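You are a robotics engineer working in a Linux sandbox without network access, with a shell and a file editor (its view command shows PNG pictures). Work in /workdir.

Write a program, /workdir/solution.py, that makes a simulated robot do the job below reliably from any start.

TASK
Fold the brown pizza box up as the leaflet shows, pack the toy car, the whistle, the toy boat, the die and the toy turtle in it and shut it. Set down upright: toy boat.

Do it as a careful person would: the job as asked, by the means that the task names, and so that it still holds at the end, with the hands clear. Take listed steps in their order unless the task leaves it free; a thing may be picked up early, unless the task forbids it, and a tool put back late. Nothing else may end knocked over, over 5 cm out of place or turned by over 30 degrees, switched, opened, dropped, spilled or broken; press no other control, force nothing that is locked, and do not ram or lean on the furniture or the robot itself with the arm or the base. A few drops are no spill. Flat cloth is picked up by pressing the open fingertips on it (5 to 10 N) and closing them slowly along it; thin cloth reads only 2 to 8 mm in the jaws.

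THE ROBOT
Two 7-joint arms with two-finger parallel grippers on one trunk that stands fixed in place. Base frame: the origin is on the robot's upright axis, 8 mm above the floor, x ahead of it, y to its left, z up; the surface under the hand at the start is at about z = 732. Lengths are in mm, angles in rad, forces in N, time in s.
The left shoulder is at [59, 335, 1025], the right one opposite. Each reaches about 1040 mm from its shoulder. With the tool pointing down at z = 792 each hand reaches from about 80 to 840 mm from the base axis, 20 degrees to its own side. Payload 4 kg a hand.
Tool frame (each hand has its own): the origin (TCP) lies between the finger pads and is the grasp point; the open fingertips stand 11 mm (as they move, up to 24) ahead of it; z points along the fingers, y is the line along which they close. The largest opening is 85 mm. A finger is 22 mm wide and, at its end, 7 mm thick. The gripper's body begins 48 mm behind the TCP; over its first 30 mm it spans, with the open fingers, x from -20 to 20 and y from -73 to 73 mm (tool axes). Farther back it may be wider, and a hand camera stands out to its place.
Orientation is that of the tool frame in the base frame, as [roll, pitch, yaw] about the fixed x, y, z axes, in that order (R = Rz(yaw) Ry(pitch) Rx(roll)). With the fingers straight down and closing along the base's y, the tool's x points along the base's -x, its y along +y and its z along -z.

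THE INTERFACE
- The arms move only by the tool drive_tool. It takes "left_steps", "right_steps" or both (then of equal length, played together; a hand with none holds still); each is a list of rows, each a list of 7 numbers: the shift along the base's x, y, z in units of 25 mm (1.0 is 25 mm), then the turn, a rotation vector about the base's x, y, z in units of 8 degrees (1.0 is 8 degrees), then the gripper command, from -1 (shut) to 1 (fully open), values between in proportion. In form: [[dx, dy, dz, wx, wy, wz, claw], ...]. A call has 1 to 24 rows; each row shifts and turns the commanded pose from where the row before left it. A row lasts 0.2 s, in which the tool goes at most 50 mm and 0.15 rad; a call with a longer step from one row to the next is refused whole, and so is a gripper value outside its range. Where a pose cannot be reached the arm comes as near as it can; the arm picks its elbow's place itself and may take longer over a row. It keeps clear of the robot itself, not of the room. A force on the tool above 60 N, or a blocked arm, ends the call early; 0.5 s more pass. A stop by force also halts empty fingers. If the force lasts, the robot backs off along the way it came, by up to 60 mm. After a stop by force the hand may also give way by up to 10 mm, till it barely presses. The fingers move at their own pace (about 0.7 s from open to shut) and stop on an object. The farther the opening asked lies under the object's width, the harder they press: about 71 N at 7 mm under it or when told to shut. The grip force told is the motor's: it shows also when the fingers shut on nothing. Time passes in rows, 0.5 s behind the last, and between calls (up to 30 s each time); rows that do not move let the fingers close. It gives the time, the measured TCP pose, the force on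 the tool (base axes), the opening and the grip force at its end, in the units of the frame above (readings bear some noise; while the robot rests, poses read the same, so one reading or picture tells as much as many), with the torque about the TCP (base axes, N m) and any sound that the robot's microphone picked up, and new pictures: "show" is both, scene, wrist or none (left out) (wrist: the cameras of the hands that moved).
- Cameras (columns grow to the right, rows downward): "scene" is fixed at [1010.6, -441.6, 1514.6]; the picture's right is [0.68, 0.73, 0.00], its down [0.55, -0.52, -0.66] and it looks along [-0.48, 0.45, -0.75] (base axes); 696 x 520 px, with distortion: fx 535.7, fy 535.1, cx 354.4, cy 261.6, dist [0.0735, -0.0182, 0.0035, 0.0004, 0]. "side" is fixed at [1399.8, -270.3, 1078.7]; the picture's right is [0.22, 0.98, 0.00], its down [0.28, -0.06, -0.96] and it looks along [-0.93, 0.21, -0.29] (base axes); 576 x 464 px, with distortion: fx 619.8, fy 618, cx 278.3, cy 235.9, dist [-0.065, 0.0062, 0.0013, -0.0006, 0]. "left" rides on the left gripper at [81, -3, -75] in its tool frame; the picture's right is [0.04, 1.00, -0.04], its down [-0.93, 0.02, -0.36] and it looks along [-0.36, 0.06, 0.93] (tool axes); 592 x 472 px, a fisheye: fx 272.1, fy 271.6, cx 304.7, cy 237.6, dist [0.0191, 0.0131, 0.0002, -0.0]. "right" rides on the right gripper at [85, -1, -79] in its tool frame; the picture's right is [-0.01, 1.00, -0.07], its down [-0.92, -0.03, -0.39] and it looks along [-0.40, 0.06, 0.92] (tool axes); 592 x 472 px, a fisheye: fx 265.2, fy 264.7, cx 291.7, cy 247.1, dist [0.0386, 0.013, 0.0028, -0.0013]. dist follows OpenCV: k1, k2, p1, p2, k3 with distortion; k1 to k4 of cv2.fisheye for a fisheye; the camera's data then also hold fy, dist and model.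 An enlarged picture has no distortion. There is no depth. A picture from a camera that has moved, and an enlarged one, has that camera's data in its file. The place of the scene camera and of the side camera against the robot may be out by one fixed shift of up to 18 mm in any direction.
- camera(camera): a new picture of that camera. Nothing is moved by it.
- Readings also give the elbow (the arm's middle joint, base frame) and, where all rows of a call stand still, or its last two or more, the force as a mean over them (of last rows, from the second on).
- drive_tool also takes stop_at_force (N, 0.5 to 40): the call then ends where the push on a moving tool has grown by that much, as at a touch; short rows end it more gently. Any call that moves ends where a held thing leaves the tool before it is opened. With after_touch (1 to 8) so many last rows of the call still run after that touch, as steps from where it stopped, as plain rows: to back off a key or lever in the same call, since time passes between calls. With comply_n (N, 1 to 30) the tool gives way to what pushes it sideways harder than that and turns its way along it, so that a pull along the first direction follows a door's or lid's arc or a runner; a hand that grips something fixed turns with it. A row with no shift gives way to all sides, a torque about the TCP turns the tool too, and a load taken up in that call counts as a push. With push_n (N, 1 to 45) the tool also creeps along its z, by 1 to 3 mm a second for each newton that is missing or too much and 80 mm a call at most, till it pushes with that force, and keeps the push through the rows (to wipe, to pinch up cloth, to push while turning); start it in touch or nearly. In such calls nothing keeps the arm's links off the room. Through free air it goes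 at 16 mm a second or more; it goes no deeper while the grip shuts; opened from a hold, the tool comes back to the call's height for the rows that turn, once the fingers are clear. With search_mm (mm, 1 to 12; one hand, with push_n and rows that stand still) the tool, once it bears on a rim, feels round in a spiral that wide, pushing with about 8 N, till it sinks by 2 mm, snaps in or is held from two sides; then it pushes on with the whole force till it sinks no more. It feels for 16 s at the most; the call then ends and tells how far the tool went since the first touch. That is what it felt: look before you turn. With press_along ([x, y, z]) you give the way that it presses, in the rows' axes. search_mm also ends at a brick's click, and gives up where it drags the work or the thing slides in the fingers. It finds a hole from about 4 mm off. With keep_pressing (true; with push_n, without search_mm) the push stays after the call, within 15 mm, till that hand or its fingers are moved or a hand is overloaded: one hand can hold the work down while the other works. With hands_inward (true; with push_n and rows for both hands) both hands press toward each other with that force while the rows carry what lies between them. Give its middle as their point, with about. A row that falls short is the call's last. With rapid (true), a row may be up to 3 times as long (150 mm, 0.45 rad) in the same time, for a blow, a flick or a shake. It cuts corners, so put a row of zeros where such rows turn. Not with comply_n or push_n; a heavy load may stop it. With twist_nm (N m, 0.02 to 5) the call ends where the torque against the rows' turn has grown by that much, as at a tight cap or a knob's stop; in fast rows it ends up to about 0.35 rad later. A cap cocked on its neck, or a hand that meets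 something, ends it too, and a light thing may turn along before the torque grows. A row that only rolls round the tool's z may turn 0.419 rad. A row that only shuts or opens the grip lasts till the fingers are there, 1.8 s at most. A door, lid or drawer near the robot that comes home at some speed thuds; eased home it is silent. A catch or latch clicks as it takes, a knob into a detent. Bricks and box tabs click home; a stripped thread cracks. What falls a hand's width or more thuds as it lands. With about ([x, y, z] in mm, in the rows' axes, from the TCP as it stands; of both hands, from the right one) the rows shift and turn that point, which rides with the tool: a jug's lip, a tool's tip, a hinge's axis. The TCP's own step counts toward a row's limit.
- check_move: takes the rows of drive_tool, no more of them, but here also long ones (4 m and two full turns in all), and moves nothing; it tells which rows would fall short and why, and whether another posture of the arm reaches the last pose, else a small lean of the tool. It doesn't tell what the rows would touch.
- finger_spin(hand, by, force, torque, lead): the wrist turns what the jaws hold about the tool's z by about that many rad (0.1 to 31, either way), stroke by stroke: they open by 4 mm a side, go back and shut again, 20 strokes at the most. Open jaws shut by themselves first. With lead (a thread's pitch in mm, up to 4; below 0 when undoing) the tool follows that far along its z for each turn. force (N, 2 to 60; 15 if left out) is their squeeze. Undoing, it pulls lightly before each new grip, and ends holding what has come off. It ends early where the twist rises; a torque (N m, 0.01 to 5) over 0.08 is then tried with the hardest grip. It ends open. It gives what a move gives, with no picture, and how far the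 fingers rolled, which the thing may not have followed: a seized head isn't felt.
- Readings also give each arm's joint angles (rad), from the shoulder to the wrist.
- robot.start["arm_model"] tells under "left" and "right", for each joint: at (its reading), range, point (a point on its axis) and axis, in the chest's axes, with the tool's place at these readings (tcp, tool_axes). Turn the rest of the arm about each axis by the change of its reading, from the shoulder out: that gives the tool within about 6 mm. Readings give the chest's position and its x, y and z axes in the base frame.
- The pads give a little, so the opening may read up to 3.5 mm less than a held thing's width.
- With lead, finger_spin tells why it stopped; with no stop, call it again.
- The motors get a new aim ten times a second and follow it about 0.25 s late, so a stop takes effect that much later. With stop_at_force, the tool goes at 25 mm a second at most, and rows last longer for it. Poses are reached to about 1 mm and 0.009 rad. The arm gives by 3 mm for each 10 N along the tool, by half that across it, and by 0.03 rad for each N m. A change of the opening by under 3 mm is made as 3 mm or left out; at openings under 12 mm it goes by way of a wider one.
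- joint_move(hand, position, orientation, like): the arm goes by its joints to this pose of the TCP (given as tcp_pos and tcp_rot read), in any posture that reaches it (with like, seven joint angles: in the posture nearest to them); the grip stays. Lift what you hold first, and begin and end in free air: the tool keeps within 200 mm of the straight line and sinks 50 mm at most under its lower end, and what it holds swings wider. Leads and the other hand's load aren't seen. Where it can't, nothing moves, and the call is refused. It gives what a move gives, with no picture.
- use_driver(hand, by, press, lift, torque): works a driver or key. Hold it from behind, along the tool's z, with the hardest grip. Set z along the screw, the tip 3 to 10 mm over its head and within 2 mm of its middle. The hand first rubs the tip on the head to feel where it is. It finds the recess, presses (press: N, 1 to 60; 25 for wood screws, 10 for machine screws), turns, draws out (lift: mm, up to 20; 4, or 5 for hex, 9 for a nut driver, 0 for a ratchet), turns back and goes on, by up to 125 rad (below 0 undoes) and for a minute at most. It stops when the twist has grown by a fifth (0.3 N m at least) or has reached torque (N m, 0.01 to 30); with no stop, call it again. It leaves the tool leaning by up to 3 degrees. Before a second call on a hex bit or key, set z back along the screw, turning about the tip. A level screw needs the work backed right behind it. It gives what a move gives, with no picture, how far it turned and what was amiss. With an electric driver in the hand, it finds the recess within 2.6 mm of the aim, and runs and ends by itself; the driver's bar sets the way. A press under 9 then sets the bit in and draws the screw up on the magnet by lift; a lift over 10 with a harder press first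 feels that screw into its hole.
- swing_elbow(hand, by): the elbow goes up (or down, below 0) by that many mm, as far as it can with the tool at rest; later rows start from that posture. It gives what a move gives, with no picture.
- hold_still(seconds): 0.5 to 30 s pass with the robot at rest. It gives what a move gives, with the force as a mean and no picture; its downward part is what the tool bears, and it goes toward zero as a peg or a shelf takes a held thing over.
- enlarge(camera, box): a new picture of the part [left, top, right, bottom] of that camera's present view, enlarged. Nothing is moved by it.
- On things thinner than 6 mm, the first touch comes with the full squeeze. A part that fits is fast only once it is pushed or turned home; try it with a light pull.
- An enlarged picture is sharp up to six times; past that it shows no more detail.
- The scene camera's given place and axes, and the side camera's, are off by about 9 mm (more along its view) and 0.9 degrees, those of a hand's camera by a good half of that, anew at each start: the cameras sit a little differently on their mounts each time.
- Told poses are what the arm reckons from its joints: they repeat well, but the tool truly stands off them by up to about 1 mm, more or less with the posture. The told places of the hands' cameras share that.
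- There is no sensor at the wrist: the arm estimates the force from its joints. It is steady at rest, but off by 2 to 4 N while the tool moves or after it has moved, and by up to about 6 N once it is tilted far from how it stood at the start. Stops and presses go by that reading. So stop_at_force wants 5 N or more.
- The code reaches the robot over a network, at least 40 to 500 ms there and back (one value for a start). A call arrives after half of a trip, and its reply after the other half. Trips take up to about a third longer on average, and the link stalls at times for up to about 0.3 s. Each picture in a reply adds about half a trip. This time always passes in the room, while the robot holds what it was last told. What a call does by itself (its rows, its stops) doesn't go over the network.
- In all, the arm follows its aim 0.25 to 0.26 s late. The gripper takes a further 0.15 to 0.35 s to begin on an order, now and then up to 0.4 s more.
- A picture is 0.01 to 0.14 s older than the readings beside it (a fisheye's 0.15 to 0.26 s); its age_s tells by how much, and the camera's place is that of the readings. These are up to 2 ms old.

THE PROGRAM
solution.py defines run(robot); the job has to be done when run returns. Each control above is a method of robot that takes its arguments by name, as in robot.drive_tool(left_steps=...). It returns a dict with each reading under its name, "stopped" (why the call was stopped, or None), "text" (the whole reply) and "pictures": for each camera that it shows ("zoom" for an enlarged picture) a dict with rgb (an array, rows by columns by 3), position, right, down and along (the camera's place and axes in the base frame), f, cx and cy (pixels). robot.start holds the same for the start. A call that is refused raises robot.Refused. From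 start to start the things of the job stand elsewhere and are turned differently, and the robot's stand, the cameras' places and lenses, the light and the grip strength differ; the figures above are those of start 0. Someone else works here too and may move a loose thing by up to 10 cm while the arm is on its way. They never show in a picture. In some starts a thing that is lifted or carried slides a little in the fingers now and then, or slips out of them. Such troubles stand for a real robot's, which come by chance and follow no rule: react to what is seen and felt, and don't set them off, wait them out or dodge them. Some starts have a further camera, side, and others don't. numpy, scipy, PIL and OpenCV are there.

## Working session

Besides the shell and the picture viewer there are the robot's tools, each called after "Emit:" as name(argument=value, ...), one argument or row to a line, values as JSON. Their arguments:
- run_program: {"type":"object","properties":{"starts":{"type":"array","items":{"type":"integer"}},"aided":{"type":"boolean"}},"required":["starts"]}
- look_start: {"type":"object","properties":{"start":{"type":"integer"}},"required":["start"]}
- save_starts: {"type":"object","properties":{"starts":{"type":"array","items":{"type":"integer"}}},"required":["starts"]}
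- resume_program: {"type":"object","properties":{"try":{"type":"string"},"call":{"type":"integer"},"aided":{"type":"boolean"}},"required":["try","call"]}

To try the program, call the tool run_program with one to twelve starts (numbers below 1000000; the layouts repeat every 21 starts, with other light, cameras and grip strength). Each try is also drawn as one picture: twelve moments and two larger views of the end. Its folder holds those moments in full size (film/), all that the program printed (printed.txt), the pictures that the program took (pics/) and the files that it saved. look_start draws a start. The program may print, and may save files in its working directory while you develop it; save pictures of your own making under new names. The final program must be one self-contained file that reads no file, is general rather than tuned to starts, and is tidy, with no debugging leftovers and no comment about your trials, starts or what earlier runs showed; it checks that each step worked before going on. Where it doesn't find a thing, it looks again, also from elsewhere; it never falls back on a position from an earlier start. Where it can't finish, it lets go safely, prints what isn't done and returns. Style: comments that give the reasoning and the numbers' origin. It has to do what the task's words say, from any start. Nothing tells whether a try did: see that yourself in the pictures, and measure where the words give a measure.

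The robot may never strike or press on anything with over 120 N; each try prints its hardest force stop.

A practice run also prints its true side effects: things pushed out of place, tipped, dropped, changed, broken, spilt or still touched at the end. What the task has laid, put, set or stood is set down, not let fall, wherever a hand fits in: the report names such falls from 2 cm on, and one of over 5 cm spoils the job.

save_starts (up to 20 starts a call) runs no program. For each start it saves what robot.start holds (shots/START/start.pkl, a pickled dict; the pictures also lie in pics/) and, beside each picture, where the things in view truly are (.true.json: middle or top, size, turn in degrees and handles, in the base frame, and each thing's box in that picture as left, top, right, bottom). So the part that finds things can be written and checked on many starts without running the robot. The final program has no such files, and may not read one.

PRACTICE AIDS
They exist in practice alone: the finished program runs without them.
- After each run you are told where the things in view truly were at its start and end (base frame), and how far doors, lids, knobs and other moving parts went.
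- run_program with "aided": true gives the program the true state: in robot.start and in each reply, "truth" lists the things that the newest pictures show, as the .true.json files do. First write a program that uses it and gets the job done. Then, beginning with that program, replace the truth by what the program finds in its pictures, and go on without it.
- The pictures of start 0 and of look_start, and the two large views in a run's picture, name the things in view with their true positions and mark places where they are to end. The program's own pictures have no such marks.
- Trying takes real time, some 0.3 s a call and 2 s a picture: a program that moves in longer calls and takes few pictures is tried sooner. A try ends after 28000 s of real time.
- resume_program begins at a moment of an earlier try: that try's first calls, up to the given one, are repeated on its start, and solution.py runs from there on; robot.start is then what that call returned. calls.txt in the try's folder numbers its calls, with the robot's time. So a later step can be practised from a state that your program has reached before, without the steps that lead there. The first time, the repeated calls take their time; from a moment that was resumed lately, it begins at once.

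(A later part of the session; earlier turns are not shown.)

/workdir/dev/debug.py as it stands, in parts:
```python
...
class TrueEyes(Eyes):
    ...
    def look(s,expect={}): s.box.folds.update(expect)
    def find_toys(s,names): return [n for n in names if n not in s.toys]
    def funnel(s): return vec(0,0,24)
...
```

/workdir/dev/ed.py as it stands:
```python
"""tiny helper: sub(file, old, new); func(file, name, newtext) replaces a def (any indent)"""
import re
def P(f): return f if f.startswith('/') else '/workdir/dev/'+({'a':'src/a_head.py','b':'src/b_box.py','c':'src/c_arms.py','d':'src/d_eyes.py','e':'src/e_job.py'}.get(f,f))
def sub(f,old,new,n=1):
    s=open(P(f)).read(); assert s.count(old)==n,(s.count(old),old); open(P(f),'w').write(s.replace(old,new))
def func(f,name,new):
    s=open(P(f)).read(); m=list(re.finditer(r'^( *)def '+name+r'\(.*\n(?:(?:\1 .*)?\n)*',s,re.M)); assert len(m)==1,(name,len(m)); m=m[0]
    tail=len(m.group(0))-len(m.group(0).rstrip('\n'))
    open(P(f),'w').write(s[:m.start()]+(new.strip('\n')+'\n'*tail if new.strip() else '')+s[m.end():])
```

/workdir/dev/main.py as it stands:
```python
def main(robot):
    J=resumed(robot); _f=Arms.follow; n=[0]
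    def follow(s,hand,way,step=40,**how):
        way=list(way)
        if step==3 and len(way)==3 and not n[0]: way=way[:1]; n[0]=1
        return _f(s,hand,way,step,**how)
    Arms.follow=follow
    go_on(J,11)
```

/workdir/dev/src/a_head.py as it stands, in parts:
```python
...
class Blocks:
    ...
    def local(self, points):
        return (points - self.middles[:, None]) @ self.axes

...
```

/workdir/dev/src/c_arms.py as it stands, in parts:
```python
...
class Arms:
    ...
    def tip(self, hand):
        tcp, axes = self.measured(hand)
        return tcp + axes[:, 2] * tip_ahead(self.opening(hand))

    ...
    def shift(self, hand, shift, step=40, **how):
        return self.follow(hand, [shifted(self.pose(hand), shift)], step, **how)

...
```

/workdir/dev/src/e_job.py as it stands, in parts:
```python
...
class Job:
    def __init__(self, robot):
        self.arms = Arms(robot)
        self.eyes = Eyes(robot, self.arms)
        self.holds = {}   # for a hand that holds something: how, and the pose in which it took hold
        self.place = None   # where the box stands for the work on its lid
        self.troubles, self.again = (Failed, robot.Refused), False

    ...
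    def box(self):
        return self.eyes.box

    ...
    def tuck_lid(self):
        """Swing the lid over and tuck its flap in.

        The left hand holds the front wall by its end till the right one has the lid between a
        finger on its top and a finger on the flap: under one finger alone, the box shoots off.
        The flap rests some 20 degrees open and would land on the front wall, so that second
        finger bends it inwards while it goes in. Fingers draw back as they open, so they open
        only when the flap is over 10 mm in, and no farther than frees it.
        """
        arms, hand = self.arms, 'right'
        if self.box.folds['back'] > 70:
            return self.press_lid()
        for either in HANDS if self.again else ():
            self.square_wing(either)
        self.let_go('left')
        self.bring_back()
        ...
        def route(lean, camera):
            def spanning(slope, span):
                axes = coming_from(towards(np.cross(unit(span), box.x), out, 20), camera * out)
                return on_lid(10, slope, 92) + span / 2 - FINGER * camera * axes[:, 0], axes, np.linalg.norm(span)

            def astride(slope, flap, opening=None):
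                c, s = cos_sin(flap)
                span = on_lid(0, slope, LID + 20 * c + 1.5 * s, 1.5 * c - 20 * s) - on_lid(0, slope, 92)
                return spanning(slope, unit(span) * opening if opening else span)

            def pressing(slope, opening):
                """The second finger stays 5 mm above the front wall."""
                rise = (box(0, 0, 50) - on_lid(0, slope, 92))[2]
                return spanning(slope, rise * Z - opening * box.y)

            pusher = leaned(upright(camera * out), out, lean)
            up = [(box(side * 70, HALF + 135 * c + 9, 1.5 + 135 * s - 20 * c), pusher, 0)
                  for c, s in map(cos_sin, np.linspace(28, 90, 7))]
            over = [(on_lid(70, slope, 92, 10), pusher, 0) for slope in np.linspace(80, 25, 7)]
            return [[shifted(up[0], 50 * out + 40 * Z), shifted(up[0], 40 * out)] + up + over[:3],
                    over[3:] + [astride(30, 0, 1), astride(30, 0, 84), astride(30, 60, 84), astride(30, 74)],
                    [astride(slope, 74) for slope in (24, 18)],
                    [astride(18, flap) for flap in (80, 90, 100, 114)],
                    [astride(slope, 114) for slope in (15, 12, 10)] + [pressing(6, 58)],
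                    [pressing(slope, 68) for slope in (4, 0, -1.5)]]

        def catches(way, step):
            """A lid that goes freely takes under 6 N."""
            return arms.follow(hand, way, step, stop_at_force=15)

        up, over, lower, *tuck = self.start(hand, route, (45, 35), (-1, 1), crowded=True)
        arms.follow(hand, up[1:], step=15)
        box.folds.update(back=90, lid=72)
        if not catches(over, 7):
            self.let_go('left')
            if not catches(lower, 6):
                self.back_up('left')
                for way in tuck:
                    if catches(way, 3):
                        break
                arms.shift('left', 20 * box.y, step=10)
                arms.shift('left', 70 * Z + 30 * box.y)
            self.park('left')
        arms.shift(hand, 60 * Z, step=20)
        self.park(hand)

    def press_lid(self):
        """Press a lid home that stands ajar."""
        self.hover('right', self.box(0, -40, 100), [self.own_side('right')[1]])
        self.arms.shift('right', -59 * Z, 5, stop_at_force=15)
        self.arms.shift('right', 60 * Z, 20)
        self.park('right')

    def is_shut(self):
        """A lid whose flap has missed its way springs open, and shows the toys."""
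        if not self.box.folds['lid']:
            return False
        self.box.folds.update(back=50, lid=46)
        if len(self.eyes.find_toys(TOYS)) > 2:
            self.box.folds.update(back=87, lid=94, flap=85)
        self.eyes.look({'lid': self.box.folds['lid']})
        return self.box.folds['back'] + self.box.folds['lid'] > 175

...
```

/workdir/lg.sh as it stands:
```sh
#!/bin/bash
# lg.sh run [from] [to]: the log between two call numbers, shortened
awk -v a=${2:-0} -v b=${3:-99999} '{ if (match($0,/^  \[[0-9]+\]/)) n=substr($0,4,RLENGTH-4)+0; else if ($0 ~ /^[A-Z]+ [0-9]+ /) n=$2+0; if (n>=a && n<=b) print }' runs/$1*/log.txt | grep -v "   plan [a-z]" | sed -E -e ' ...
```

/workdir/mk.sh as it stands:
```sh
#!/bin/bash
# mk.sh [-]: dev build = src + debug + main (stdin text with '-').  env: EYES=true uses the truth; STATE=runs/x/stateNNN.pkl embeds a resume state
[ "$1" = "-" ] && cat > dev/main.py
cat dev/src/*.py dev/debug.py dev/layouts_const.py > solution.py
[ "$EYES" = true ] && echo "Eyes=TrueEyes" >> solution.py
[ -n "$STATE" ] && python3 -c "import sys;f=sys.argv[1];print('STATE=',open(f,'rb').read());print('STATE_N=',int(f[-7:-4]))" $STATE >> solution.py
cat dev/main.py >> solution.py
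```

Emit:
resume_program(
  try="041_start1036",
  call=487,
  aided=true,
)

```text
start 1036: the program ran to its end; ended at 840 s after 42 calls; force stops 0; side effects: none; picture: runs/045_start1036/film.png
truly, at the start (base frame, mm): brown pizza box middle [536.0, -118.0, 735.0], turned 89.0 degrees; toy car middle [539.0, 28.0, 744.0], turned -7.0 degrees; brown pizza box inside top [534.0, -118.0, 736.0], turned 89.0 degrees; whistle middle [324.0, 18.0, 742.0], turned -63.0 degrees; toy boat middle [410.0, 49.0, 746.0], turned 158.0 degrees; die middle [618.0, 20.0, 745.0], turned -96.0 degrees; toy turtle middle [841.0, -7.0, 742.0], turned -39.0 degrees; box leaflet middle [617.0, 192.0, 866.0], turned -3.0 degrees; brown pizza box left side middle [534.0, -220.0, 735.0], turned to 0.0 degrees (shut 90.0, open 0.0); brown pizza box left front ear middle [638.0, -222.0, 735.0], turned to -0.0 degrees (shut 90.0, open 0.0); brown pizza box left back ear middle [433.0, -218.0, 735.0], turned to 0.0 degrees (shut 90.0, open 0.0); brown pizza box front wall middle [638.0, -120.0, 735.0], turned to -0.0 degrees (shut 90.0, open 0.0); brown pizza box wall top middle [662.0, -120.0, 735.0], turned to 0.0 degrees (shut 90.0, open 0.0); brown pizza box back wall middle [434.0, -116.0, 735.0], turned to -0.0 degrees (shut 90.0, open 0.0); brown pizza box inner wall middle [686.0, -120.0, 735.0], turned to 0.0 degrees (shut 90.0, open 0.0); brown pizza box left lid wing middle [333.0, -207.0, 735.0], turned to 0.0 degrees (shut 90.0, open 0.0)
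truly, at the end (base frame, mm): brown pizza box middle [581.0, -140.0, 735.0], turned 91.0 degrees; toy car middle [536.0, -101.0, 747.0], turned 1.0 degrees; brown pizza box inside top [579.0, -140.0, 736.0], turned 91.0 degrees; whistle middle [612.0, -99.0, 745.0], turned 1.0 degrees; toy boat middle [541.0, -182.0, 749.0], turned -180.0 degrees; die middle [573.0, -138.0, 748.0], turned -88.0 degrees; toy turtle middle [621.0, -162.0, 745.0], turned -88.0 degrees; box leaflet middle [617.0, 192.0, 866.0], turned -3.0 degrees; brown pizza box left lid wing middle [578.0, -217.0, 766.0], turned to 89.4 degrees (shut 90.0, open 0.0); brown pizza box left back ear middle [503.0, -200.0, 756.0], turned to 89.2 degrees (shut 90.0, open 0.0); brown pizza box left side middle [582.0, -222.0, 755.0], turned to 88.6 degrees (shut 90.0, open 0.0); folded orange t-shirt middle [490.0, 439.0, 764.0], turned 88.0 degrees; folded orange t-shirt middle [480.0, 435.0, 743.0], turned 86.0 degrees; brown pizza box back wall middle [498.0, -141.0, 755.0], turned to 86.5 degrees (shut 90.0, open 0.0); brown pizza box lid middle [573.0, -140.0, 781.0], turned to 89.1 degrees (shut 90.0, open 0.0); brown pizza box left front ear middle [660.0, -195.0, 756.0], turned to 89.5 degrees (shut 90.0, open 0.0)
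truly, parts that move: brown pizza box left side turns from 90 (shut) to 0 (open) degrees: 0 at the start, 0 to 142.9 on the way, 88.6 at the end; brown pizza box left front ear turns from 90 (shut) to 0 (open) degrees: -0 at the start, -19.5 to 153.3 on the way, 89.5 at the end; brown pizza box left back ear turns from 90 (shut) to 0 (open) degrees: 0 at the start, -19.5 to 157.7 on the way, 89.2 at the end; brown pizza box front wall turns from 90 (shut) to 0 (open) degrees: -0 at the start, -0 to 90.6 on the way, 89.4 at the end; brown pizza box wall top turns from 90 (shut) to 0 (open) degrees: 0 at the start, 0 to 86.4 on the way, 80.1 at the end; brown pizza box back wall turns from 90 (shut) to 0 (open) degrees: -0 at the start, -1.6 to 90.5 on the way, 86.5 at the end; brown pizza box inner wall turns from 90 (shut) to 0 (open) degrees: 0 at the start, 0 to 109.7 on the way, 98.8 at the end; brown pizza box left lid wing turns from 90 (shut) to 0 (open) degrees: 0 at the start, 0 to 159 on the way, 89.4 at the end
```

```bash
cd /workdir && W=150 ./lg.sh 045 505 | grep -v "park\|back_up" | sed 's/tuck_lid<shut//'
```

```text
 [505]  r [-0. -31.5 102.8] err [-0.4 -0.3 0.9] F [0.2 0.7 1.9] g 71.8 box[577, -140, 735] 90 t0 fr=90 ri=80 in=101 li=58 fl=77 w+=92 w-=
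 [506] draw_back<let_go l [53.6 -78.2 29.1] err [1.6 0.2 -0.9] F [2.6 2.3 0.1] g 21.1 box[577, -141, 735] 92 t0 fr=89 ri=80 in=99 li=58 fl=76 w+=94 w-
 [507] draw_back<let_go l [97.9 -78.3 82.8] err [0.9 -0. -0.8] F [-0.8 0.9 -2.5] g 21.1 box[577, -140, 735] 92 t0 fr=89 ri=80 in=99 li=58 fl=76 w+=90 
 [508]  r [0.6 -41.3 77.9] err [0.3 -0.3 0.6] F [1.8 0.7 1.6] g 71.4 box[576, -140, 735] 92 t0 fr=89 ri=80 in=99 li=71 fl=74 w+=90 w-=90
 [513]  r [0.3 -35.7 75.9] err [-0.1 -0.9 0.8] F [2.2 -2.1 2.3] g 58.5 box[579, -140, 735] 92 t0 fr=89 ri=80 in=99 ba=85 li=77 fl=108 w-=
 [514]  r [0.5 -40.1 59.6] err [0.2 -1. 3.9] F [0.1 -2.9 5.9] g 59.3 box[578, -139, 735] 91 t0 fr=89 ri=80 in=99 ba=86 li=85 fl=104
 [515]  r [0.7 -44.2 54.3] err [0.3 -0. 0.3] F [0.8 -0.3 0.5] g 68.6 box[581, -140, 735] 91 t0 fr=89 ri=80 in=99 ba=86 li=89 fl=89
 [516]  l [1.6 113.2 19.9] err [1.6 0.2 -0.1] F [-0.3 1. -0.8] g 71.8 box[581, -140, 735] 91 t0 fr=89 ri=80 in=99 ba=86 li=89 fl=89
 [517]  l [2.4 143.6 90. ] err [2.4 0.6 -0. ] F [-0.2 0.6 0. ] g 71.8 box[581, -140, 735] 91 t0 fr=89 ri=80 in=99 li=89 fl=89 w-=89
 [520]  r [0.9 -44. 114. ] err [0.5 0.2 -0. ] F [1. 0.7 0.5] g 68.2 box[581, -140, 735] 91 t0 fr=89 ri=80 in=99 li=89 fl=89 w+=90 w-=89
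TOYS 525 837s cpu2 car[531. -99.] 172 err[-5. 2.] -9 t0 stle[476. -129.] 12 err[-136. -30.] 11 t0 boat[534. -181.] 180 err[-7. 1.] -0 t0 die[568. -136
LOOK 529 840s cpu1 [580.3 -141.4 733. ] 91.1 ag[60.] err[-0.7 -1.4] 0.1 ba=87/86 li=90/89 
```

```bash
cd /workdir/dev && python3 - <<'E'
from ed import *
sub('e',"[pressing(6, 58)]","[pressing(5, 58)]")
sub('e',"for slope in (4, 0, -1.5)]]","for slope in (3, 0, -1.5)]]")
sub('e',"""                for way in tuck:
                    if catches(way, 3):
                        break
""","""                self.pressed_home = not any(catches(way, 3) for way in tuck)
""")
sub('e',"""        self.arms.shift('right', 60 * Z, 20)
""","""        self.pressed_home = self.box.local(self.arms.tip('right'))[2] < 48
        self.arms.shift('right', 60 * Z, 20)
""")
sub('e','''"""A lid whose flap has missed its way springs open, and shows the toys."""''','''"""A lid whose flap has missed its way springs open, and shows the toys. Its last few
        degrees are better felt than seen."""''')
sub('e',"return self.box.folds['back'] + self.box.folds['lid'] > 175","return self.pressed_home and self.box.folds['back'] + self.box.folds['lid'] > 174")
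sub('e',"""        self.troubles, self.again""","""        self.pressed_home = False
        self.troubles, self.again""")
sub('e',"only when the flap is over 10 mm in, and no farther than frees it","only when the flap is well in, and no farther than frees it")
E
cd ..
: > dev/main.py; export OMP_NUM_THREADS=1; sed -i 's/    def find_toys(s,names): return \[n for n in names if n not in s.toys\]/    def find_toys(s,names): return [n for n in names if n not in s.toys or s.box.folds["lid"]]/' dev/debug.py; EYES=true ./mk.sh && python3 dev/fake.py 2>&1 | grep -v "ok | $" | cut -c1-160; ./mk.sh
```

```text
0 603s 252 calls cpu 4 ok
    RETRY pack_toy ('die',) it did not come out right | FAILED carry<pack_toy right the
1 582s 248 calls cpu 4 ok | carry<pack_toy right 7
5 586s 245 calls cpu 4 ok | pinch_wing<square_wing right 8; carry<pack_toy right 8
6 590s 241 calls cpu 4 ok | carry<pack_toy left 7
8 604s 255 calls cpu 4 ok | carry<pack_toy right 8
9 573s 240 calls cpu 4 ok | carry<pack_toy right 8
10 622s 266 calls cpu 6 ok
    RETRY pack_toy ('toy turtle',) it did not come out right | pinch_wing<square_wing right 8; FAILED carry<pack_toy right the
13 511s 215 calls cpu 3 ok
    why 4 work  /12 travel  /37 arm oth10/6=-5@2 j7=12@2 /49
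    why 3 work  /12 travel  /37 arm oth10/6=-5@2 j7=12@2 /49
    RETRY pack_toy ('whistle',) the right hand has no clear way pack_toy:1879 > carry:1873 | FAILED carry<pack_toy right the; FAILED carry<pack_toy right the; h
14 607s 251 calls cpu 5 ok | carry<pack_toy right 3
17 620s 262 calls cpu 6 ok
    RETRY pack_toy ('toy turtle',) it did not come out right | carry<pack_toy right 7; take_toy<pack_toy right 8; FAILED carry<pack_toy right the
19 592s 251 calls cpu 5 ok | carry<pack_toy right 2
20 588s 247 calls cpu 4 ok | carry<pack_toy right 8
```

Emit:
run_program(
  starts=[1009,1012,1013,1014,1017,1019],
)

```text
start 1009: the program ran to its end; ended at 953 s after 545 calls; force stops 0; side effects: none; picture: runs/046_start1009/film.png
truly, at the start (base frame, mm): brown pizza box middle [538.0, -72.0, 748.0], turned -111.0 degrees; toy car middle [664.0, 43.0, 758.0], turned 165.0 degrees; brown pizza box inside top [540.0, -72.0, 749.0], turned -111.0 degrees; whistle middle [367.0, 55.0, 755.0], turned 166.0 degrees; toy boat middle [355.0, 112.0, 760.0], turned -177.0 degrees; die middle [607.0, 76.0, 759.0], turned 44.0 degrees; toy turtle middle [847.0, 12.0, 757.0], turned -64.0 degrees; box leaflet middle [621.0, 252.0, 879.0], turned -6.0 degrees; brown pizza box right side middle [502.0, -167.0, 748.0], turned to 0.0 degrees (shut 90.0, open 0.0); brown pizza box left front ear middle [477.0, 61.0, 748.0], turned to -0.0 degrees (shut 90.0, open 0.0); brown pizza box right back ear middle [597.0, -203.0, 748.0], turned to 0.0 degrees (shut 90.0, open 0.0); brown pizza box right front ear middle [405.0, -130.0, 748.0], turned to -0.0 degrees (shut 90.0, open 0.0); brown pizza box left side middle [575.0, 24.0, 748.0], turned to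 0.0 degrees (shut 90.0, open 0.0); brown pizza box back wall middle [634.0, -108.0, 748.0], turned to -0.0 degrees (shut 90.0, open 0.0); brown pizza box front wall middle [443.0, -35.0, 748.0], turned to -0.0 degrees (shut 90.0, open 0.0); folded orange t-shirt middle [511.0, 501.0, 778.0], turned 85.0 degrees
truly, at the end (base frame, mm): brown pizza box middle [597.0, -109.0, 748.0], turned 91.0 degrees; toy car middle [555.0, -70.0, 761.0], turned -179.0 degrees; brown pizza box inside top [595.0, -109.0, 749.0], turned 91.0 degrees; whistle middle [622.0, -63.0, 758.0], turned -180.0 degrees; toy boat middle [557.0, -159.0, 763.0], turned -179.0 degrees; die middle [590.0, -108.0, 762.0], turned 91.0 degrees; toy turtle middle [633.0, -150.0, 760.0], turned -88.0 degrees; box leaflet middle [621.0, 252.0, 879.0], turned -6.0 degrees; brown pizza box left back ear middle [520.0, -169.0, 768.0], turned to 89.3 degrees (shut 90.0, open 0.0); brown pizza box left side middle [599.0, -190.0, 769.0], turned to 89.7 degrees (shut 90.0, open 0.0); brown pizza box left lid wing middle [594.0, -185.0, 771.0], turned to 93.0 degrees (shut 90.0, open 0.0); folded orange t-shirt middle [511.0, 501.0, 778.0], turned 85.0 degrees; brown pizza box back wall middle [515.0, -111.0, 769.0], turned to 87.0 degrees (shut 90.0, open 0.0); folded orange t-shirt middle [501.0, 498.0, 756.0], turned 82.0 degrees; brown pizza box lid middle [590.0, -109.0, 786.0], turned to 94.8 degrees (shut 90.0, open 0.0); brown pizza box left front ear middle [677.0, -163.0, 769.0], turned to 89.5 degrees (shut 90.0, open 0.0)
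truly, parts that move: brown pizza box right side turns from 90 (shut) to 0 (open) degrees: 0 at the start, 0 to 141.7 on the way, 88.7 at the end; brown pizza box left front ear turns from 90 (shut) to 0 (open) degrees: -0 at the start, -7.3 to 152.4 on the way, 89.5 at the end; brown pizza box right back ear turns from 90 (shut) to 0 (open) degrees: 0 at the start, -16.1 to 157.3 on the way, 90.3 at the end; brown pizza box right front ear turns from 90 (shut) to 0 (open) degrees: -0 at the start, -16.1 to 153.2 on the way, 89.5 at the end; brown pizza box left side turns from 90 (shut) to 0 (open) degrees: 0 at the start, 0 to 137.8 on the way, 89.7 at the end; brown pizza box back wall turns from 90 (shut) to 0 (open) degrees: -0 at the start, -0 to 90.5 on the way, 87 at the end; brown pizza box front wall turns from 90 (shut) to 0 (open) degrees: -0 at the start, -0 to 90.6 on the way, 89.3 at the end; brown pizza box right lid wing turns from 90 (shut) to 0 (open) degrees: 0 at the start, 0 to 154 on the way, 88.4 at the end

start 1012: the program ran to its end; ended at 889 s after 503 calls; force stops 0; side effects: none; picture: runs/046_start1012/film.png
truly, at the start (base frame, mm): brown pizza box middle [497.0, -71.0, 739.0], turned -97.0 degrees; toy car middle [589.0, 90.0, 748.0], turned 165.0 degrees; brown pizza box inside top [499.0, -72.0, 740.0], turned -97.0 degrees; whistle middle [313.0, 39.0, 746.0], turned -73.0 degrees; toy boat middle [353.0, 104.0, 752.0], turned -30.0 degrees; die middle [763.0, 38.0, 749.0], turned 178.0 degrees; toy turtle middle [698.0, 61.0, 747.0], turned -39.0 degrees; box leaflet middle [565.0, 253.0, 870.0], turned -1.0 degrees; brown pizza box right side middle [485.0, -173.0, 739.0], turned to 0.0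 degrees (shut 90.0, open 0.0); brown pizza box right back ear middle [586.0, -184.0, 739.0], turned to 0.0 degrees (shut 90.0, open 0.0); brown pizza box right front ear middle [382.0, -160.0, 739.0], turned to -0.0 degrees (shut 90.0, open 0.0); brown pizza box back wall middle [599.0, -83.0, 739.0], turned to -0.0 degrees (shut 90.0, open 0.0); brown pizza box front wall middle [396.0, -59.0, 739.0], turned to -0.0 degrees (shut 90.0, open 0.0); brown pizza box right lid wing middle [687.0, -187.0, 739.0], turned to 0.0 degrees (shut 90.0, open 0.0); brown pizza box wall top middle [372.0, -57.0, 739.0], turned to 0.0 degrees (shut 90.0, open 0.0); brown pizza box left side middle [509.0, 30.0, 739.0], turned to 0.0 degrees (shut 90.0, open 0.0)
truly, at the end (base frame, mm): brown pizza box middle [593.0, -84.0, 739.0], turned 91.0 degrees; toy car middle [552.0, -52.0, 751.0], turned -178.0 degrees; brown pizza box inside top [591.0, -84.0, 740.0], turned 91.0 degrees; whistle middle [620.0, -44.0, 749.0], turned 1.0 degrees; toy boat middle [625.0, -125.0, 755.0], turned -179.0 degrees; die middle [586.0, -84.0, 752.0], turned 92.0 degrees; toy turtle middle [544.0, -123.0, 750.0], turned -177.0 degrees; box leaflet middle [565.0, 253.0, 870.0], turned -1.0 degrees; brown pizza box left back ear middle [516.0, -144.0, 759.0], turned to 89.3 degrees (shut 90.0, open 0.0); folded orange t-shirt middle [442.0, 486.0, 768.0], turned 90.0 degrees; brown pizza box left lid wing middle [590.0, -161.0, 761.0], turned to 88.4 degrees (shut 90.0, open 0.0); brown pizza box left side middle [595.0, -165.0, 759.0], turned to 89.9 degrees (shut 90.0, open 0.0); folded orange t-shirt middle [432.0, 482.0, 747.0], turned 88.0 degrees; brown pizza box back wall middle [511.0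, -86.0, 759.0], turned to 87.1 degrees (shut 90.0, open 0.0); brown pizza box lid middle [586.0, -84.0, 777.0], turned to 95.0 degrees (shut 90.0, open 0.0); brown pizza box left front ear middle [673.0, -138.0, 759.0], turned to 89.5 degrees (shut 90.0, open 0.0)
truly, parts that move: brown pizza box right side turns from 90 (shut) to 0 (open) degrees: 0 at the start, 0 to 145.6 on the way, 88.8 at the end; brown pizza box right back ear turns from 90 (shut) to 0 (open) degrees: 0 at the start, -26.9 to 157.3 on the way, 90.2 at the end; brown pizza box right front ear turns from 90 (shut) to 0 (open) degrees: -0 at the start, -26.9 to 153.8 on the way, 89.5 at the end; brown pizza box back wall turns from 90 (shut) to 0 (open) degrees: -0 at the start, -0.2 to 90.6 on the way, 87.1 at the end; brown pizza box front wall turns from 90 (shut) to 0 (open) degrees: -0 at the start, -0 to 90.7 on the way, 89.3 at the end; brown pizza box right lid wing turns from 90 (shut) to 0 (open) degrees: 0 at the start, -0.2 to 154.3 on the way, 90.8 at the end; brown pizza box wall top turns from 90 (shut) to 0 (open) degrees: 0 at the start, 0 to 91.7 on the way, 82.8 at the end; brown pizza box left side turns from 90 (shut) to 0 (open) degrees: 0 at the start, 0 to 143.3 on the way, 89.9 at the end

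start 1013: the program ran to its end; ended at 815 s after 555 calls; force stops 0; side effects: toy box on the floor; order car on the floor; order whistle on the floor; order boat on the floor; order die on the floor; order turtle on the floor; picture: runs/046_start1013/film.png
truly, at the start (base frame, mm): brown pizza box middle [468.0, -203.0, 732.0], turned -84.0 degrees; toy car middle [454.0, -9.0, 741.0], turned 2.0 degrees; brown pizza box inside top [469.0, -203.0, 734.0], turned -84.0 degrees; whistle middle [342.0, -9.0, 740.0], turned -40.0 degrees; toy boat middle [597.0, -15.0, 745.0], turned 54.0 degrees; die middle [840.0, -137.0, 743.0], turned 82.0 degrees; toy turtle middle [740.0, -20.0, 740.0], turned 75.0 degrees; brown pizza box right side middle [478.0, -304.0, 732.0], turned to 0.0 degrees (shut 90.0, open 0.0); brown pizza box right front ear middle [375.0, -315.0, 732.0], turned to -0.0 degrees (shut 90.0, open 0.0); box leaflet middle [628.0, 134.0, 864.0], turned -1.0 degrees; brown pizza box right back ear middle [579.0, -294.0, 732.0], turned to 0.0 degrees (shut 90.0, open 0.0); brown pizza box front wall middle [366.0, -214.0, 732.0], turned to -0.0 degrees (shut 90.0, open 0.0); brown pizza box wall top middle [342.0, -216.0, 732.0], turned to 0.0 degrees (shut 90.0, open 0.0); brown pizza box inner wall middle [319.0, -218.0, 732.0], turned to 0.0 degrees (shut 90.0, open 0.0); brown pizza box back wall middle [569.0, -192.0, 732.0], turned to -0.0 degrees (shut 90.0, open 0.0); brown pizza box right lid wing middle [678.0, -274.0, 732.0], turned to 0.0 degrees (shut 90.0, open 0.0)
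truly, at the end (base frame, mm): brown pizza box middle [844.0, -587.0, 75.0], turned 46.0 degrees; toy car middle [634.0, -670.0, 1.0], turned -136.0 degrees; whistle middle [691.0, -737.0, 4.0], turned -40.0 degrees; toy boat middle [-446.0, -1335.0, 3.0], turned 102.0 degrees; die middle [579.0, -557.0, 3.0], turned -31.0 degrees; toy turtle middle [813.0, -349.0, 0.0], turned 10.0 degrees; box leaflet middle [628.0, 134.0, 864.0], turned -1.0 degrees; folded orange t-shirt middle [494.0, 376.0, 762.0], turned 90.0 degrees; folded orange t-shirt middle [483.0, 372.0, 741.0], turned 87.0 degrees
truly, parts that move: brown pizza box right side turns from 90 (shut) to 0 (open) degrees: 0 at the start, 0 to 144.3 on the way, 88.8 at the end; brown pizza box right front ear turns from 90 (shut) to 0 (open) degrees: -0 at the start, -23.4 to 151.8 on the way, 89.5 at the end; brown pizza box right back ear turns from 90 (shut) to 0 (open) degrees: 0 at the start, -23.4 to 157.2 on the way, 90 at the end; brown pizza box front wall turns from 90 (shut) to 0 (open) degrees: -0 at the start, -0 to 90.7 on the way, 89.3 at the end; brown pizza box wall top turns from 90 (shut) to 0 (open) degrees: 0 at the start, 0 to 89.5 on the way, 83.6 at the end; brown pizza box inner wall turns from 90 (shut) to 0 (open) degrees: 0 at the start, 0 to 109.3 on the way, 95.3 at the end; brown pizza box back wall turns from 90 (shut) to 0 (open) degrees: -0 at the start, -0 to 90.6 on the way, 87.4 at the end; brown pizza box right lid wing turns from 90 (shut) to 0 (open) degrees: 0 at the start, -0.2 to 165 on the way, 94.6 at the end
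Stopped, as the box is not to be seen. Not done: shutting the lid

start 1014: the program ran to its end; ended at 867 s after 535 calls; force stops 0; side effects: none; picture: runs/046_start1014/film.png
truly, at the start (base frame, mm): brown pizza box middle [553.0, -32.0, 741.0], turned -96.0 degrees; toy car middle [743.0, 159.0, 751.0], turned -97.0 degrees; brown pizza box inside top [555.0, -32.0, 743.0], turned -96.0 degrees; whistle middle [924.0, 171.0, 748.0], turned -22.0 degrees; toy boat middle [390.0, 113.0, 754.0], turned 6.0 degrees; die middle [507.0, 138.0, 751.0], turned -115.0 degrees; toy turtle middle [839.0, 164.0, 749.0], turned 120.0 degrees; box leaflet middle [660.0, 323.0, 872.0], turned 5.0 degrees; brown pizza box right front ear middle [440.0, -123.0, 741.0], turned to -0.0 degrees (shut 90.0, open 0.0); brown pizza box front wall middle [451.0, -22.0, 741.0], turned to -0.0 degrees (shut 90.0, open 0.0); brown pizza box wall top middle [427.0, -20.0, 741.0], turned to 0.0 degrees (shut 90.0, open 0.0); brown pizza box inner wall middle [404.0, -18.0, 741.0], turned to 0.0 degrees (shut 90.0, open 0.0); brown pizza box right side middle [543.0, -134.0, 741.0], turned to 0.0 degrees (shut 90.0, open 0.0); brown pizza box left front ear middle [459.0, 80.0, 741.0], turned to -0.0 degrees (shut 90.0, open 0.0); brown pizza box left side middle [563.0, 70.0, 741.0], turned to 0.0 degrees (shut 90.0, open 0.0); brown pizza box right back ear middle [644.0, -143.0, 741.0], turned to 0.0 degrees (shut 90.0, open 0.0)
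truly, at the end (base frame, mm): brown pizza box middle [582.0, -44.0, 741.0], turned 91.0 degrees; toy car middle [619.0, -3.0, 754.0], turned -88.0 degrees; brown pizza box inside top [581.0, -44.0, 743.0], turned 91.0 degrees; whistle middle [526.0, -61.0, 751.0], turned -93.0 degrees; toy boat middle [616.0, -82.0, 757.0], turned -173.0 degrees; die middle [575.0, -42.0, 754.0], turned -89.0 degrees; toy turtle middle [533.0, -3.0, 752.0], turned 161.0 degrees; box leaflet middle [660.0, 323.0, 872.0], turned 5.0 degrees; brown pizza box left back ear middle [505.0, -104.0, 762.0], turned to 89.3 degrees (shut 90.0, open 0.0); brown pizza box left lid wing middle [579.0, -121.0, 766.0], turned to 90.2 degrees (shut 90.0, open 0.0); brown pizza box left side middle [584.0, -125.0, 762.0], turned to 89.8 degrees (shut 90.0, open 0.0); folded orange t-shirt middle [501.0, 550.0, 771.0], turned 96.0 degrees; folded orange t-shirt middle [492.0, 545.0, 750.0], turned 93.0 degrees; brown pizza box back wall middle [500.0, -46.0, 762.0], turned to 86.9 degrees (shut 90.0, open 0.0); brown pizza box lid middle [575.0, -44.0, 781.0], turned to 93.7 degrees (shut 90.0, open 0.0); brown pizza box left front ear middle [662.0, -98.0, 762.0], turned to 89.5 degrees (shut 90.0, open 0.0)
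truly, parts that move: brown pizza box right front ear turns from 90 (shut) to 0 (open) degrees: -0 at the start, -22.5 to 153.1 on the way, 89.5 at the end; brown pizza box front wall turns from 90 (shut) to 0 (open) degrees: -0 at the start, -0 to 90.7 on the way, 89.3 at the end; brown pizza box wall top turns from 90 (shut) to 0 (open) degrees: 0 at the start, 0 to 90 on the way, 83 at the end; brown pizza box inner wall turns from 90 (shut) to 0 (open) degrees: 0 at the start, 0 to 109.4 on the way, 95.9 at the end; brown pizza box right side turns from 90 (shut) to 0 (open) degrees: 0 at the start, 0 to 144 on the way, 89 at the end; brown pizza box left front ear turns from 90 (shut) to 0 (open) degrees: -0 at the start, -14.9 to 150.5 on the way, 89.5 at the end; brown pizza box left side turns from 90 (shut) to 0 (open) degrees: 0 at the start, 0 to 141.4 on the way, 89.8 at the end; brown pizza box right back ear turns from 90 (shut) to 0 (open) degrees: 0 at the start, -22.5 to 157.5 on the way, 89.6 at the end

start 1017: the program ran to its end; ended at 984 s after 534 calls; force stops 0; side effects: none; picture: runs/046_start1017/film.png
truly, at the start (base frame, mm): brown pizza box middle [548.0, -139.0, 739.0], turned -84.0 degrees; toy car middle [450.0, 31.0, 747.0], turned 111.0 degrees; brown pizza box inside top [550.0, -139.0, 740.0], turned -84.0 degrees; whistle middle [377.0, -18.0, 746.0], turned -125.0 degrees; toy boat middle [692.0, 43.0, 750.0], turned -147.0 degrees; die middle [863.0, 49.0, 749.0], turned -60.0 degrees; toy turtle middle [889.0, -131.0, 747.0], turned -10.0 degrees; box leaflet middle [603.0, 185.0, 870.0], turned 3.0 degrees; brown pizza box right front ear middle [455.0, -251.0, 739.0], turned to -0.0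 degrees (shut 90.0, open 0.0); brown pizza box right side middle [558.0, -241.0, 739.0], turned to 0.0 degrees (shut 90.0, open 0.0); folded orange t-shirt middle [464.0, 409.0, 768.0], turned 94.0 degrees; brown pizza box front wall middle [446.0, -149.0, 739.0], turned to -0.0 degrees (shut 90.0, open 0.0); brown pizza box wall top middle [423.0, -152.0, 739.0], turned to 0.0 degrees (shut 90.0, open 0.0); brown pizza box inner wall middle [399.0, -154.0, 739.0], turned to 0.0 degrees (shut 90.0, open 0.0); folded orange t-shirt middle [454.0, 404.0, 747.0], turned 91.0 degrees; brown pizza box left side middle [538.0, -37.0, 739.0], turned to 0.0 degrees (shut 90.0, open 0.0)
truly, at the end (base frame, mm): brown pizza box middle [580.0, -151.0, 739.0], turned 90.0 degrees; toy car middle [536.0, -188.0, 750.0], turned 180.0 degrees; brown pizza box inside top [578.0, -151.0, 740.0], turned 90.0 degrees; whistle middle [537.0, -106.0, 749.0], turned 179.0 degrees; toy boat middle [612.0, -189.0, 753.0], turned -178.0 degrees; die middle [574.0, -150.0, 752.0], turned -180.0 degrees; toy turtle middle [614.0, -109.0, 750.0], turned 2.0 degrees; box leaflet middle [603.0, 185.0, 870.0], turned 3.0 degrees; brown pizza box left back ear middle [502.0, -210.0, 759.0], turned to 89.3 degrees (shut 90.0, open 0.0); folded orange t-shirt middle [464.0, 409.0, 768.0], turned 94.0 degrees; brown pizza box left side middle [581.0, -232.0, 759.0], turned to 89.7 degrees (shut 90.0, open 0.0); brown pizza box left lid wing middle [576.0, -226.0, 763.0], turned to 96.0 degrees (shut 90.0, open 0.0); folded orange t-shirt middle [454.0, 404.0, 747.0], turned 91.0 degrees; brown pizza box back wall middle [497.0, -151.0, 759.0], turned to 87.0 degrees (shut 90.0, open 0.0); brown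 pizza box lid middle [573.0, -151.0, 778.0], turned to 94.2 degrees (shut 90.0, open 0.0); brown pizza box left front ear middle [659.0, -206.0, 759.0], turned to 89.5 degrees (shut 90.0, open 0.0)
truly, parts that move: brown pizza box right front ear turns from 90 (shut) to 0 (open) degrees: -0 at the start, -19.9 to 151.3 on the way, 89.5 at the end; brown pizza box right side turns from 90 (shut) to 0 (open) degrees: 0 at the start, 0 to 143 on the way, 88.6 at the end; brown pizza box front wall turns from 90 (shut) to 0 (open) degrees: -0 at the start, -0 to 90.7 on the way, 89.4 at the end; brown pizza box wall top turns from 90 (shut) to 0 (open) degrees: 0 at the start, 0 to 91.3 on the way, 80.1 at the end; brown pizza box inner wall turns from 90 (shut) to 0 (open) degrees: 0 at the start, 0 to 107.9 on the way, 98.8 at the end; brown pizza box left side turns from 90 (shut) to 0 (open) degrees: 0 at the start, 0 to 140.1 on the way, 89.7 at the end; brown pizza box right back ear turns from 90 (shut) to 0 (open) degrees: 0 at the start, -19.9 to 157.1 on the way, 90.2 at the end; brown pizza box back wall turns from 90 (shut) to 0 (open) degrees: -0 at the start, -0 to 90.5 on the way, 87 at the end

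start 1019: the program ran to its end; ended at 557 s after 367 calls; force stops 0; side effects: none; picture: runs/046_start1019/film.png
truly, at the start (base frame, mm): brown pizza box middle [601.0, -168.0, 740.0], turned 94.0 degrees; toy car middle [314.0, -14.0, 749.0], turned 123.0 degrees; brown pizza box inside top [600.0, -168.0, 741.0], turned 94.0 degrees; whistle middle [515.0, 1.0, 747.0], turned 0.0 degrees; toy boat middle [792.0, -68.0, 752.0], turned -107.0 degrees; die middle [827.0, -126.0, 750.0], turned -22.0 degrees; toy turtle middle [367.0, 9.0, 747.0], turned 174.0 degrees; brown pizza box left back ear middle [507.0, -276.0, 740.0], turned to 0.0 degrees (shut 90.0, open 0.0); brown pizza box back wall middle [499.0, -175.0, 740.0], turned to -0.0 degrees (shut 90.0, open 0.0); brown pizza box left lid wing middle [406.0, -273.0, 740.0], turned to 0.0 degrees (shut 90.0, open 0.0); brown pizza box lid middle [403.0, -181.0, 740.0], turned to 0.0 degrees (shut 90.0, open 0.0); brown pizza box left side middle [608.0, -270.0, 740.0], turned to 0.0 degrees (shut 90.0, open 0.0); brown pizza box right back ear middle [494.0, -73.0, 740.0], turned to 0.0 degrees (shut 90.0, open 0.0); box leaflet middle [622.0, 125.0, 871.0], turned -7.0 degrees; brown pizza box right lid wing middle [394.0, -89.0, 740.0], turned to 0.0 degrees (shut 90.0, open 0.0); brown pizza box lid flap middle [310.0, -187.0, 740.0], turned to 0.0 degrees (shut 90.0, open 0.0)
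truly, at the end (base frame, mm): brown pizza box middle [610.0, -168.0, 740.0], turned 97.0 degrees; toy car middle [314.0, -14.0, 749.0], turned 123.0 degrees; brown pizza box inside top [608.0, -168.0, 741.0], turned 97.0 degrees; whistle middle [515.0, 1.0, 747.0], turned 0.0 degrees; toy boat middle [792.0, -68.0, 752.0], turned -107.0 degrees; die middle [827.0, -126.0, 750.0], turned -22.0 degrees; toy turtle middle [367.0, 9.0, 747.0], turned 174.0 degrees; brown pizza box left lid wing middle [420.0, -283.0, 740.0], turned to 0.2 degrees (shut 90.0, open 0.0); box leaflet middle [622.0, 125.0, 871.0], turned -7.0 degrees; brown pizza box left back ear middle [539.0, -237.0, 762.0], turned to 88.8 degrees (shut 90.0, open 0.0); folded orange t-shirt middle [512.0, 380.0, 769.0], turned 84.0 degrees; brown pizza box left side middle [619.0, -251.0, 760.0], turned to 84.1 degrees (shut 90.0, open 0.0); folded orange t-shirt middle [502.0, 377.0, 748.0], turned 82.0 degrees; brown pizza box lid middle [412.0, -191.0, 740.0], turned to 0.1 degrees (shut 90.0, open 0.0); brown pizza box back wall middle [508.0, -179.0, 740.0], turned to -0.1 degrees (shut 90.0, open 0.0); brown pizza box lid flap middle [320.0, -201.0, 740.0], turned to 0.0 degrees (shut 90.0, open 0.0)
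truly, parts that move: brown pizza box left back ear turns from 90 (shut) to 0 (open) degrees: 0 at the start, -27 to 156.8 on the way, 88.8 at the end; brown pizza box back wall turns from 90 (shut) to 0 (open) degrees: -0 at the start, -0.8 to 2.6 on the way, -0.1 at the end; brown pizza box left lid wing turns from 90 (shut) to 0 (open) degrees: 0 at the start, 0 to 0.2 on the way, 0.2 at the end; brown pizza box lid turns from 90 (shut) to 0 (open) degrees: 0 at the start, 0 to 0.2 on the way, 0.1 at the end; brown pizza box left side turns from 90 (shut) to 0 (open) degrees: 0 at the start, 0 to 145.6 on the way, 84.1 at the end; brown pizza box right back ear turns from 90 (shut) to 0 (open) degrees: 0 at the start, -18.2 to 158 on the way, 90.4 at the end; brown pizza box right lid wing turns from 90 (shut) to 0 (open) degrees: 0 at the start, 0 to 0.6 on the way, 0.6 at the end; brown pizza box lid flap turns from 90 (shut) to 0 (open) degrees: 0 at the start, 0 to 0 on the way, 0 at the end
Stopped, as the right hand did not get hold of the front wall. Not done: folding back wall, flap and wings; packing the toy car; packing the whistle; packing the toy boat; packing the die; packing the toy turtle; checking what is packed; shutting the lid
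```

```bash
cd /workdir; python3 dev/summ.py 046; W=150 ./lg.sh 046_start1013 470 520 | sed 's/tuck_lid<shut//' | head -30
```

```text
== 046_start1009
TOYS 332  s0.30 MISSING ['whistle']
 ! stopped in row 2 (right hand): the held thing left the tool; the commanded pose is now the measured one
RETRY pack_toy ('toy turtle',) the right hand did not get hold of the toy turtle pack_toy:1869 > take_toy:1861 > pinch:1168
TOYS 541  s0.00 MISSING ['toy car', 'whistle', 'toy boat', 'die', 'toy turtle']
  least ag 43.0 toy 0.0 s+=84 s-=82 be-=86 fe-=86 be+=92 fe+=84 s+=84 s-=92 fr=90 fr=90 fl=64 w+=56 w+=88 w-=56 w-=90 li=90
== 046_start1012
TOYS 55  s0.88 MISSING ['whistle', 'toy boat']
 ! stopped in row 3 (right hand): the held thing left the tool; the commanded pose is now the measured one
RETRY pack_toy ('toy car',) the right hand was stopped: stopped in row 3 (right hand): the held thing left the tool; the commanded pose is now the measured one pack_toy:1882 > follow:467
TOYS 499  s0.00 MISSING ['toy car', 'toy boat', 'die', 'toy turtle']
  least ag 46.0 toy 0.0 s+=86 s-=84 be-=88 fe-=84 be+=90 fe+=84 s+=86 s-=88 fr=90 fr=90 fl=66 w+=58 w+=88 w-=58 w-=90 li=92
== 046_start1013
TOYS 58  s0.83 MISSING ['whistle']
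 ! heard: thud, thud, thud, thud
TOYS 509  s0.00 MISSING ['toy car', 'whistle', 'toy boat', 'die', 'toy turtle']
LOOK 513 778s cpu2 [564.4 -217. 731. ] 89.9 ag[3. 17.] ba=87 li=94 FAILED
RETRY tuck_lid () the box is not to be seen is_shut:2012 > g:2130 > look:1037
TOYS 519  s0.00 MISSING ['toy car', 'whistle', 'toy boat', 'die', 'toy turtle']
LOOK 523 787s cpu2 [564.4 -217. 731. ] 89.9 ag[3. 16.] ba=87 li=94 FAILED
RETRY tuck_lid () the box is not to be seen is_shut:2012 > g:2130 > look:1037
TOYS 529  s0.00 MISSING ['toy car', 'whistle', 'toy boat', 'die', 'toy turtle']
LOOK 533 795s cpu2 [564.4 -217. 731. ] 89.9 ag[4. 15.] ba=87 li=94 FAILED
RETRY tuck_lid () the box is not to be seen is_shut:2012 > g:2130 > look:1037
TOYS 539  s0.00 MISSING ['toy car', 'whistle', 'toy boat', 'die', 'toy turtle']
LOOK 543 803s cpu2 [564.4 -217. 731. ] 89.9 ag[4. 14.] ba=87 li=94 FAILED
RETRY tuck_lid () the box is not to be seen is_shut:2012 > g:2130 > look:1037
TOYS 549  s0.00 MISSING ['toy car', 'whistle', 'toy boat', 'die', 'toy turtle']
LOOK 553 811s cpu2 [564.4 -217. 731. ] 89.9 ag[3. 15.] ba=87 li=94 FAILED
RETRY tuck_lid () the box is not to be seen is_shut:2012 > g:2130 > look:1037
  least ag 14.0 toy 0.0 s+=86 s-=84 be-=90 fe-=86 be+=88 fe+=84 s+=86 s-=90 fr=90 fr=92 fl=70 w+=56 w+=94 w-=58 w-=88 li=94 li=94 li=94 li=94 li=94
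== 046_start1014
TOYS 56  s0.84 MISSING ['die']
RETRY pack_toy ('whistle',) the left hand did not get hold of the whistle pack_toy:1869 > take_toy:1861 > pinch:1168
TOYS 379  s0.06 MISSING ['toy boat']
TOYS 531  s0.00 MISSING ['toy car', 'whistle', 'toy boat', 'die', 'toy turtle']
  least ag 42.0 toy 0.0 s+=84 s-=86 be-=90 fe-=84 be+=90 fe+=84 s+=86 s-=90 fr=90 fr=90 fl=64 w+=58 w+=92 w-=56 w-=90 li=92
== 046_start1017
TOYS 55  s0.83 MISSING ['toy car', 'whistle']
 ! stopped in row 14 (right hand): the held thing left the tool; the commanded pose is now the measured one
RETRY pinch_wing ('right',) it did not come out right
 ! stopped in row 4 (right hand): the held thing left the tool; the commanded pose is now the measured one
TOYS 530  s0.00 MISSING ['toy car', 'whistle', 'toy boat', 'die', 'toy turtle']
  least ag 46.0 toy 0.0 s+=84 s-=86 be-=88 fe-=86 be+=90 fe+=86 s+=84 s-=90 fr=90 fr=92 fl=66 w+=58 w+=94 w-=56 w-=84 w-=86 w-=94 li=92
== 046_start1019
TOYS 55  s0.05 MISSING ['toy car', 'whistle', 'toy turtle']
RETRY roll_front () the right hand did not get hold of both layers of the front wall roll_front:1543 > pinch:1168
RETRY roll_front () the right hand did not get hold of both layers of the front wall roll_front:1543 > pinch:1168
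RETRY roll_front () the right hand did not get hold of both layers of the front wall roll_front:1543 > pinch:1168
LOOK 287 449s cpu3 [604.1 -163.6 738.1] 95.5 ag[38. 37.] fr=104
LOOK 297 461s cpu2 [602.2 -162.4 738.1] 96.0 ag[35. 34.]
RETRY fold_flap ('left',) the right hand did not get hold of the front wall fold_flap:1672 > turn_round:1653 > pinch:1168
LOOK 307 474s cpu3 [602.2 -163.7 738.1] 95.0 ag[40.] fl=2
RETRY fold_flap ('left',) the right hand did not get hold of the front wall fold_flap:1672 > turn_round:1653 > pinch:1168
LOOK 323 495s cpu3 [605.3 -164.5 738.1] 95.4 ag[40. 39.] fl=0
RETRY fold_flap ('left',) the right hand did not get hold of the front wall fold_flap:1672 > turn_round:1653 > pinch:1168
LOOK 339 516s cpu3 [608. -164.6 738.1] 95.9 ag[39.] fl=2
LOOK 345 524s cpu2 [605.4 -164.7 738.1] 95.7 ag[41.]
RETRY fold_flap ('left',) the right hand did not get hold of the front wall fold_flap:1672 > turn_round:1653 > pinch:1168
LOOK 355 538s cpu3 [609.9 -165.4 738.1] 96.2 ag[37. 38.] fl=0
LOOK 361 546s cpu2 [607.2 -165.4 738.1] 96.3 ag[40.]
RETRY fold_flap ('left',) the right hand did not get hold of the front wall fold_flap:1672 > turn_round:1653 > pinch:1168
  least ag 35.0 toy 0.05 s-=86 s+=84 be+=90 fe+=86 be-=88 fe-=88 s-=86 s+=90 fr=92 fr=52 s+=90 fr=52 s+=90 fr=108 fr=104 fl=2 fl=0 fl=2 fl=0
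FUNNEL 470 698s cpu0 [10.3 -0.8 26.5] 
 packed die [12.2 13.1]
 packed toy turtle [53.7 62.3]
 [471] hover<park r [-328.5 114.7 250. ] err [1.1 -0.7 0. ] F [-0.5 1.1 0.6] g 0.0 
 [472] hold_front<tuck_lid l [53. -79.6 79.9] err [1. -1.6 -0.1] F [0.2 1.8 -1.9] g 36.4 
LOOK 476 706s cpu2 [564.5 -216.9 731. ] 90.0 ag[55.] ba=40 
 [477] hold_front<tuck_lid l [52.5 -79.7 30.6] err [0.3 -2.1 0.6] F [1.7 2.7 -0.7] g 36.4 
 [478] pinch<hold_front l [53.3 -79.3 29.9] err [1.1 -1.7 -0.1] F [1.4 2.8 -0.3] g 9.6 
LOOK 482 710s cpu2 [564.4 -217. 731. ] 89.9 ag[53.] ba=40 
 [486]  r [-118.9 209.8 87.1] err [1.1 0.1 -0.1] F [-2.3 1.2 1.9] g 0.0 
 [487]  r [-70.5 46.5 128.5] err [-0.5 -0.2 0.1] F [-2. 1.2 0.8] g 0.0 
 [489]  r [-0.4 -30.9 102.3] err [-0.7 0.3 0.4] F [1.2 -0.6 2.4] g 71.2 
 [490] draw_back<let_go l [53.4 -79.2 29.7] err [1. -1.6 -0.3] F [2.9 1.3 -2.2] g 21.2 
 [491] draw_back<let_go l [98.9 -78.6 83.6] err [1.5 -1.3 -0. ] F [0.9 2. -0.6] g 21.6 
 [492]  r [0.2 -41. 77. ] err [-0.1 0. -0.2] F [1.3 -0.2 3.1] g 71.2 
 [494] back_up<tuck_lid l [110.8 167.2 109. ] err [0.8 -2.8 -1. ] F [0.3 0.9 -0.8] g 68.8 
 [495] back_up<tuck_lid l [-0.4 109.1 19.6] err [-0.4 -2.9 -0.4] F [0.5 0.5 -0.7] g 68.8 
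 [496] back_up<tuck_lid l [1.1 91.6 19.2] err [1.1 -1.4 -0.8] F [0.1 1.4 -0.6] g 68.8 
 [497]  r [0.3 -36. 75.6] err [-0.1 -1.2 0.5] F [0.1 -2.1 2.6] g 57.2 
 [498]  r [-0.6 -40.5 58.1] err [-0.9 -1.3 3.2] F [-3.2 -4.6 6.2] g 59.6 
 [499]  r [-0. -43. 49.7] err [-0.4 1. 0.1] F [-0.3 -0.3 2.9] g 68.0 
 [500]  l [0.3 110.5 19.8] err [0.3 -2.5 -0.2] F [-0.4 1. 0.1] g 68.8 
 [501]  l [0.6 141. 89.6] err [0.6 -2. -0.4] F [1.4 0. 0. ] g 68.8 
 [503] hover<park l [360. 162.3 319.9] err [0.2 -2.7 -0.1] F [-0.2 2. -1.6] g 0.0 
 [504]  r [0. -43.3 110.1] err [-0.3 0.7 0.5] F [-0.8 -0.2 0.4] g 68.0 
 ! heard: thud, thud, thud, thud
 [505] hover<park r [-329.4 113.9 250.1] err [0.7 -0.1 0.1] F [1.3 1.3 -0.5] g 0.0 
TOYS 509 775s cpu2 car[520. -184.] 352 stle[596. -181.] -0 boat[520. -259.] 176 die[556. -217.] -0 rtle[597. -254.] 4 s0.00 MISSING ['toy car', 'whist
LOOK 513 778s cpu2 [564.4 -217. 731. ] 89.9 ag[3. 17.] ba=87 li=94 FAILED
RETRY tuck_lid () the box is not to be seen is_shut:2012 > g:2130 > look:1037
```

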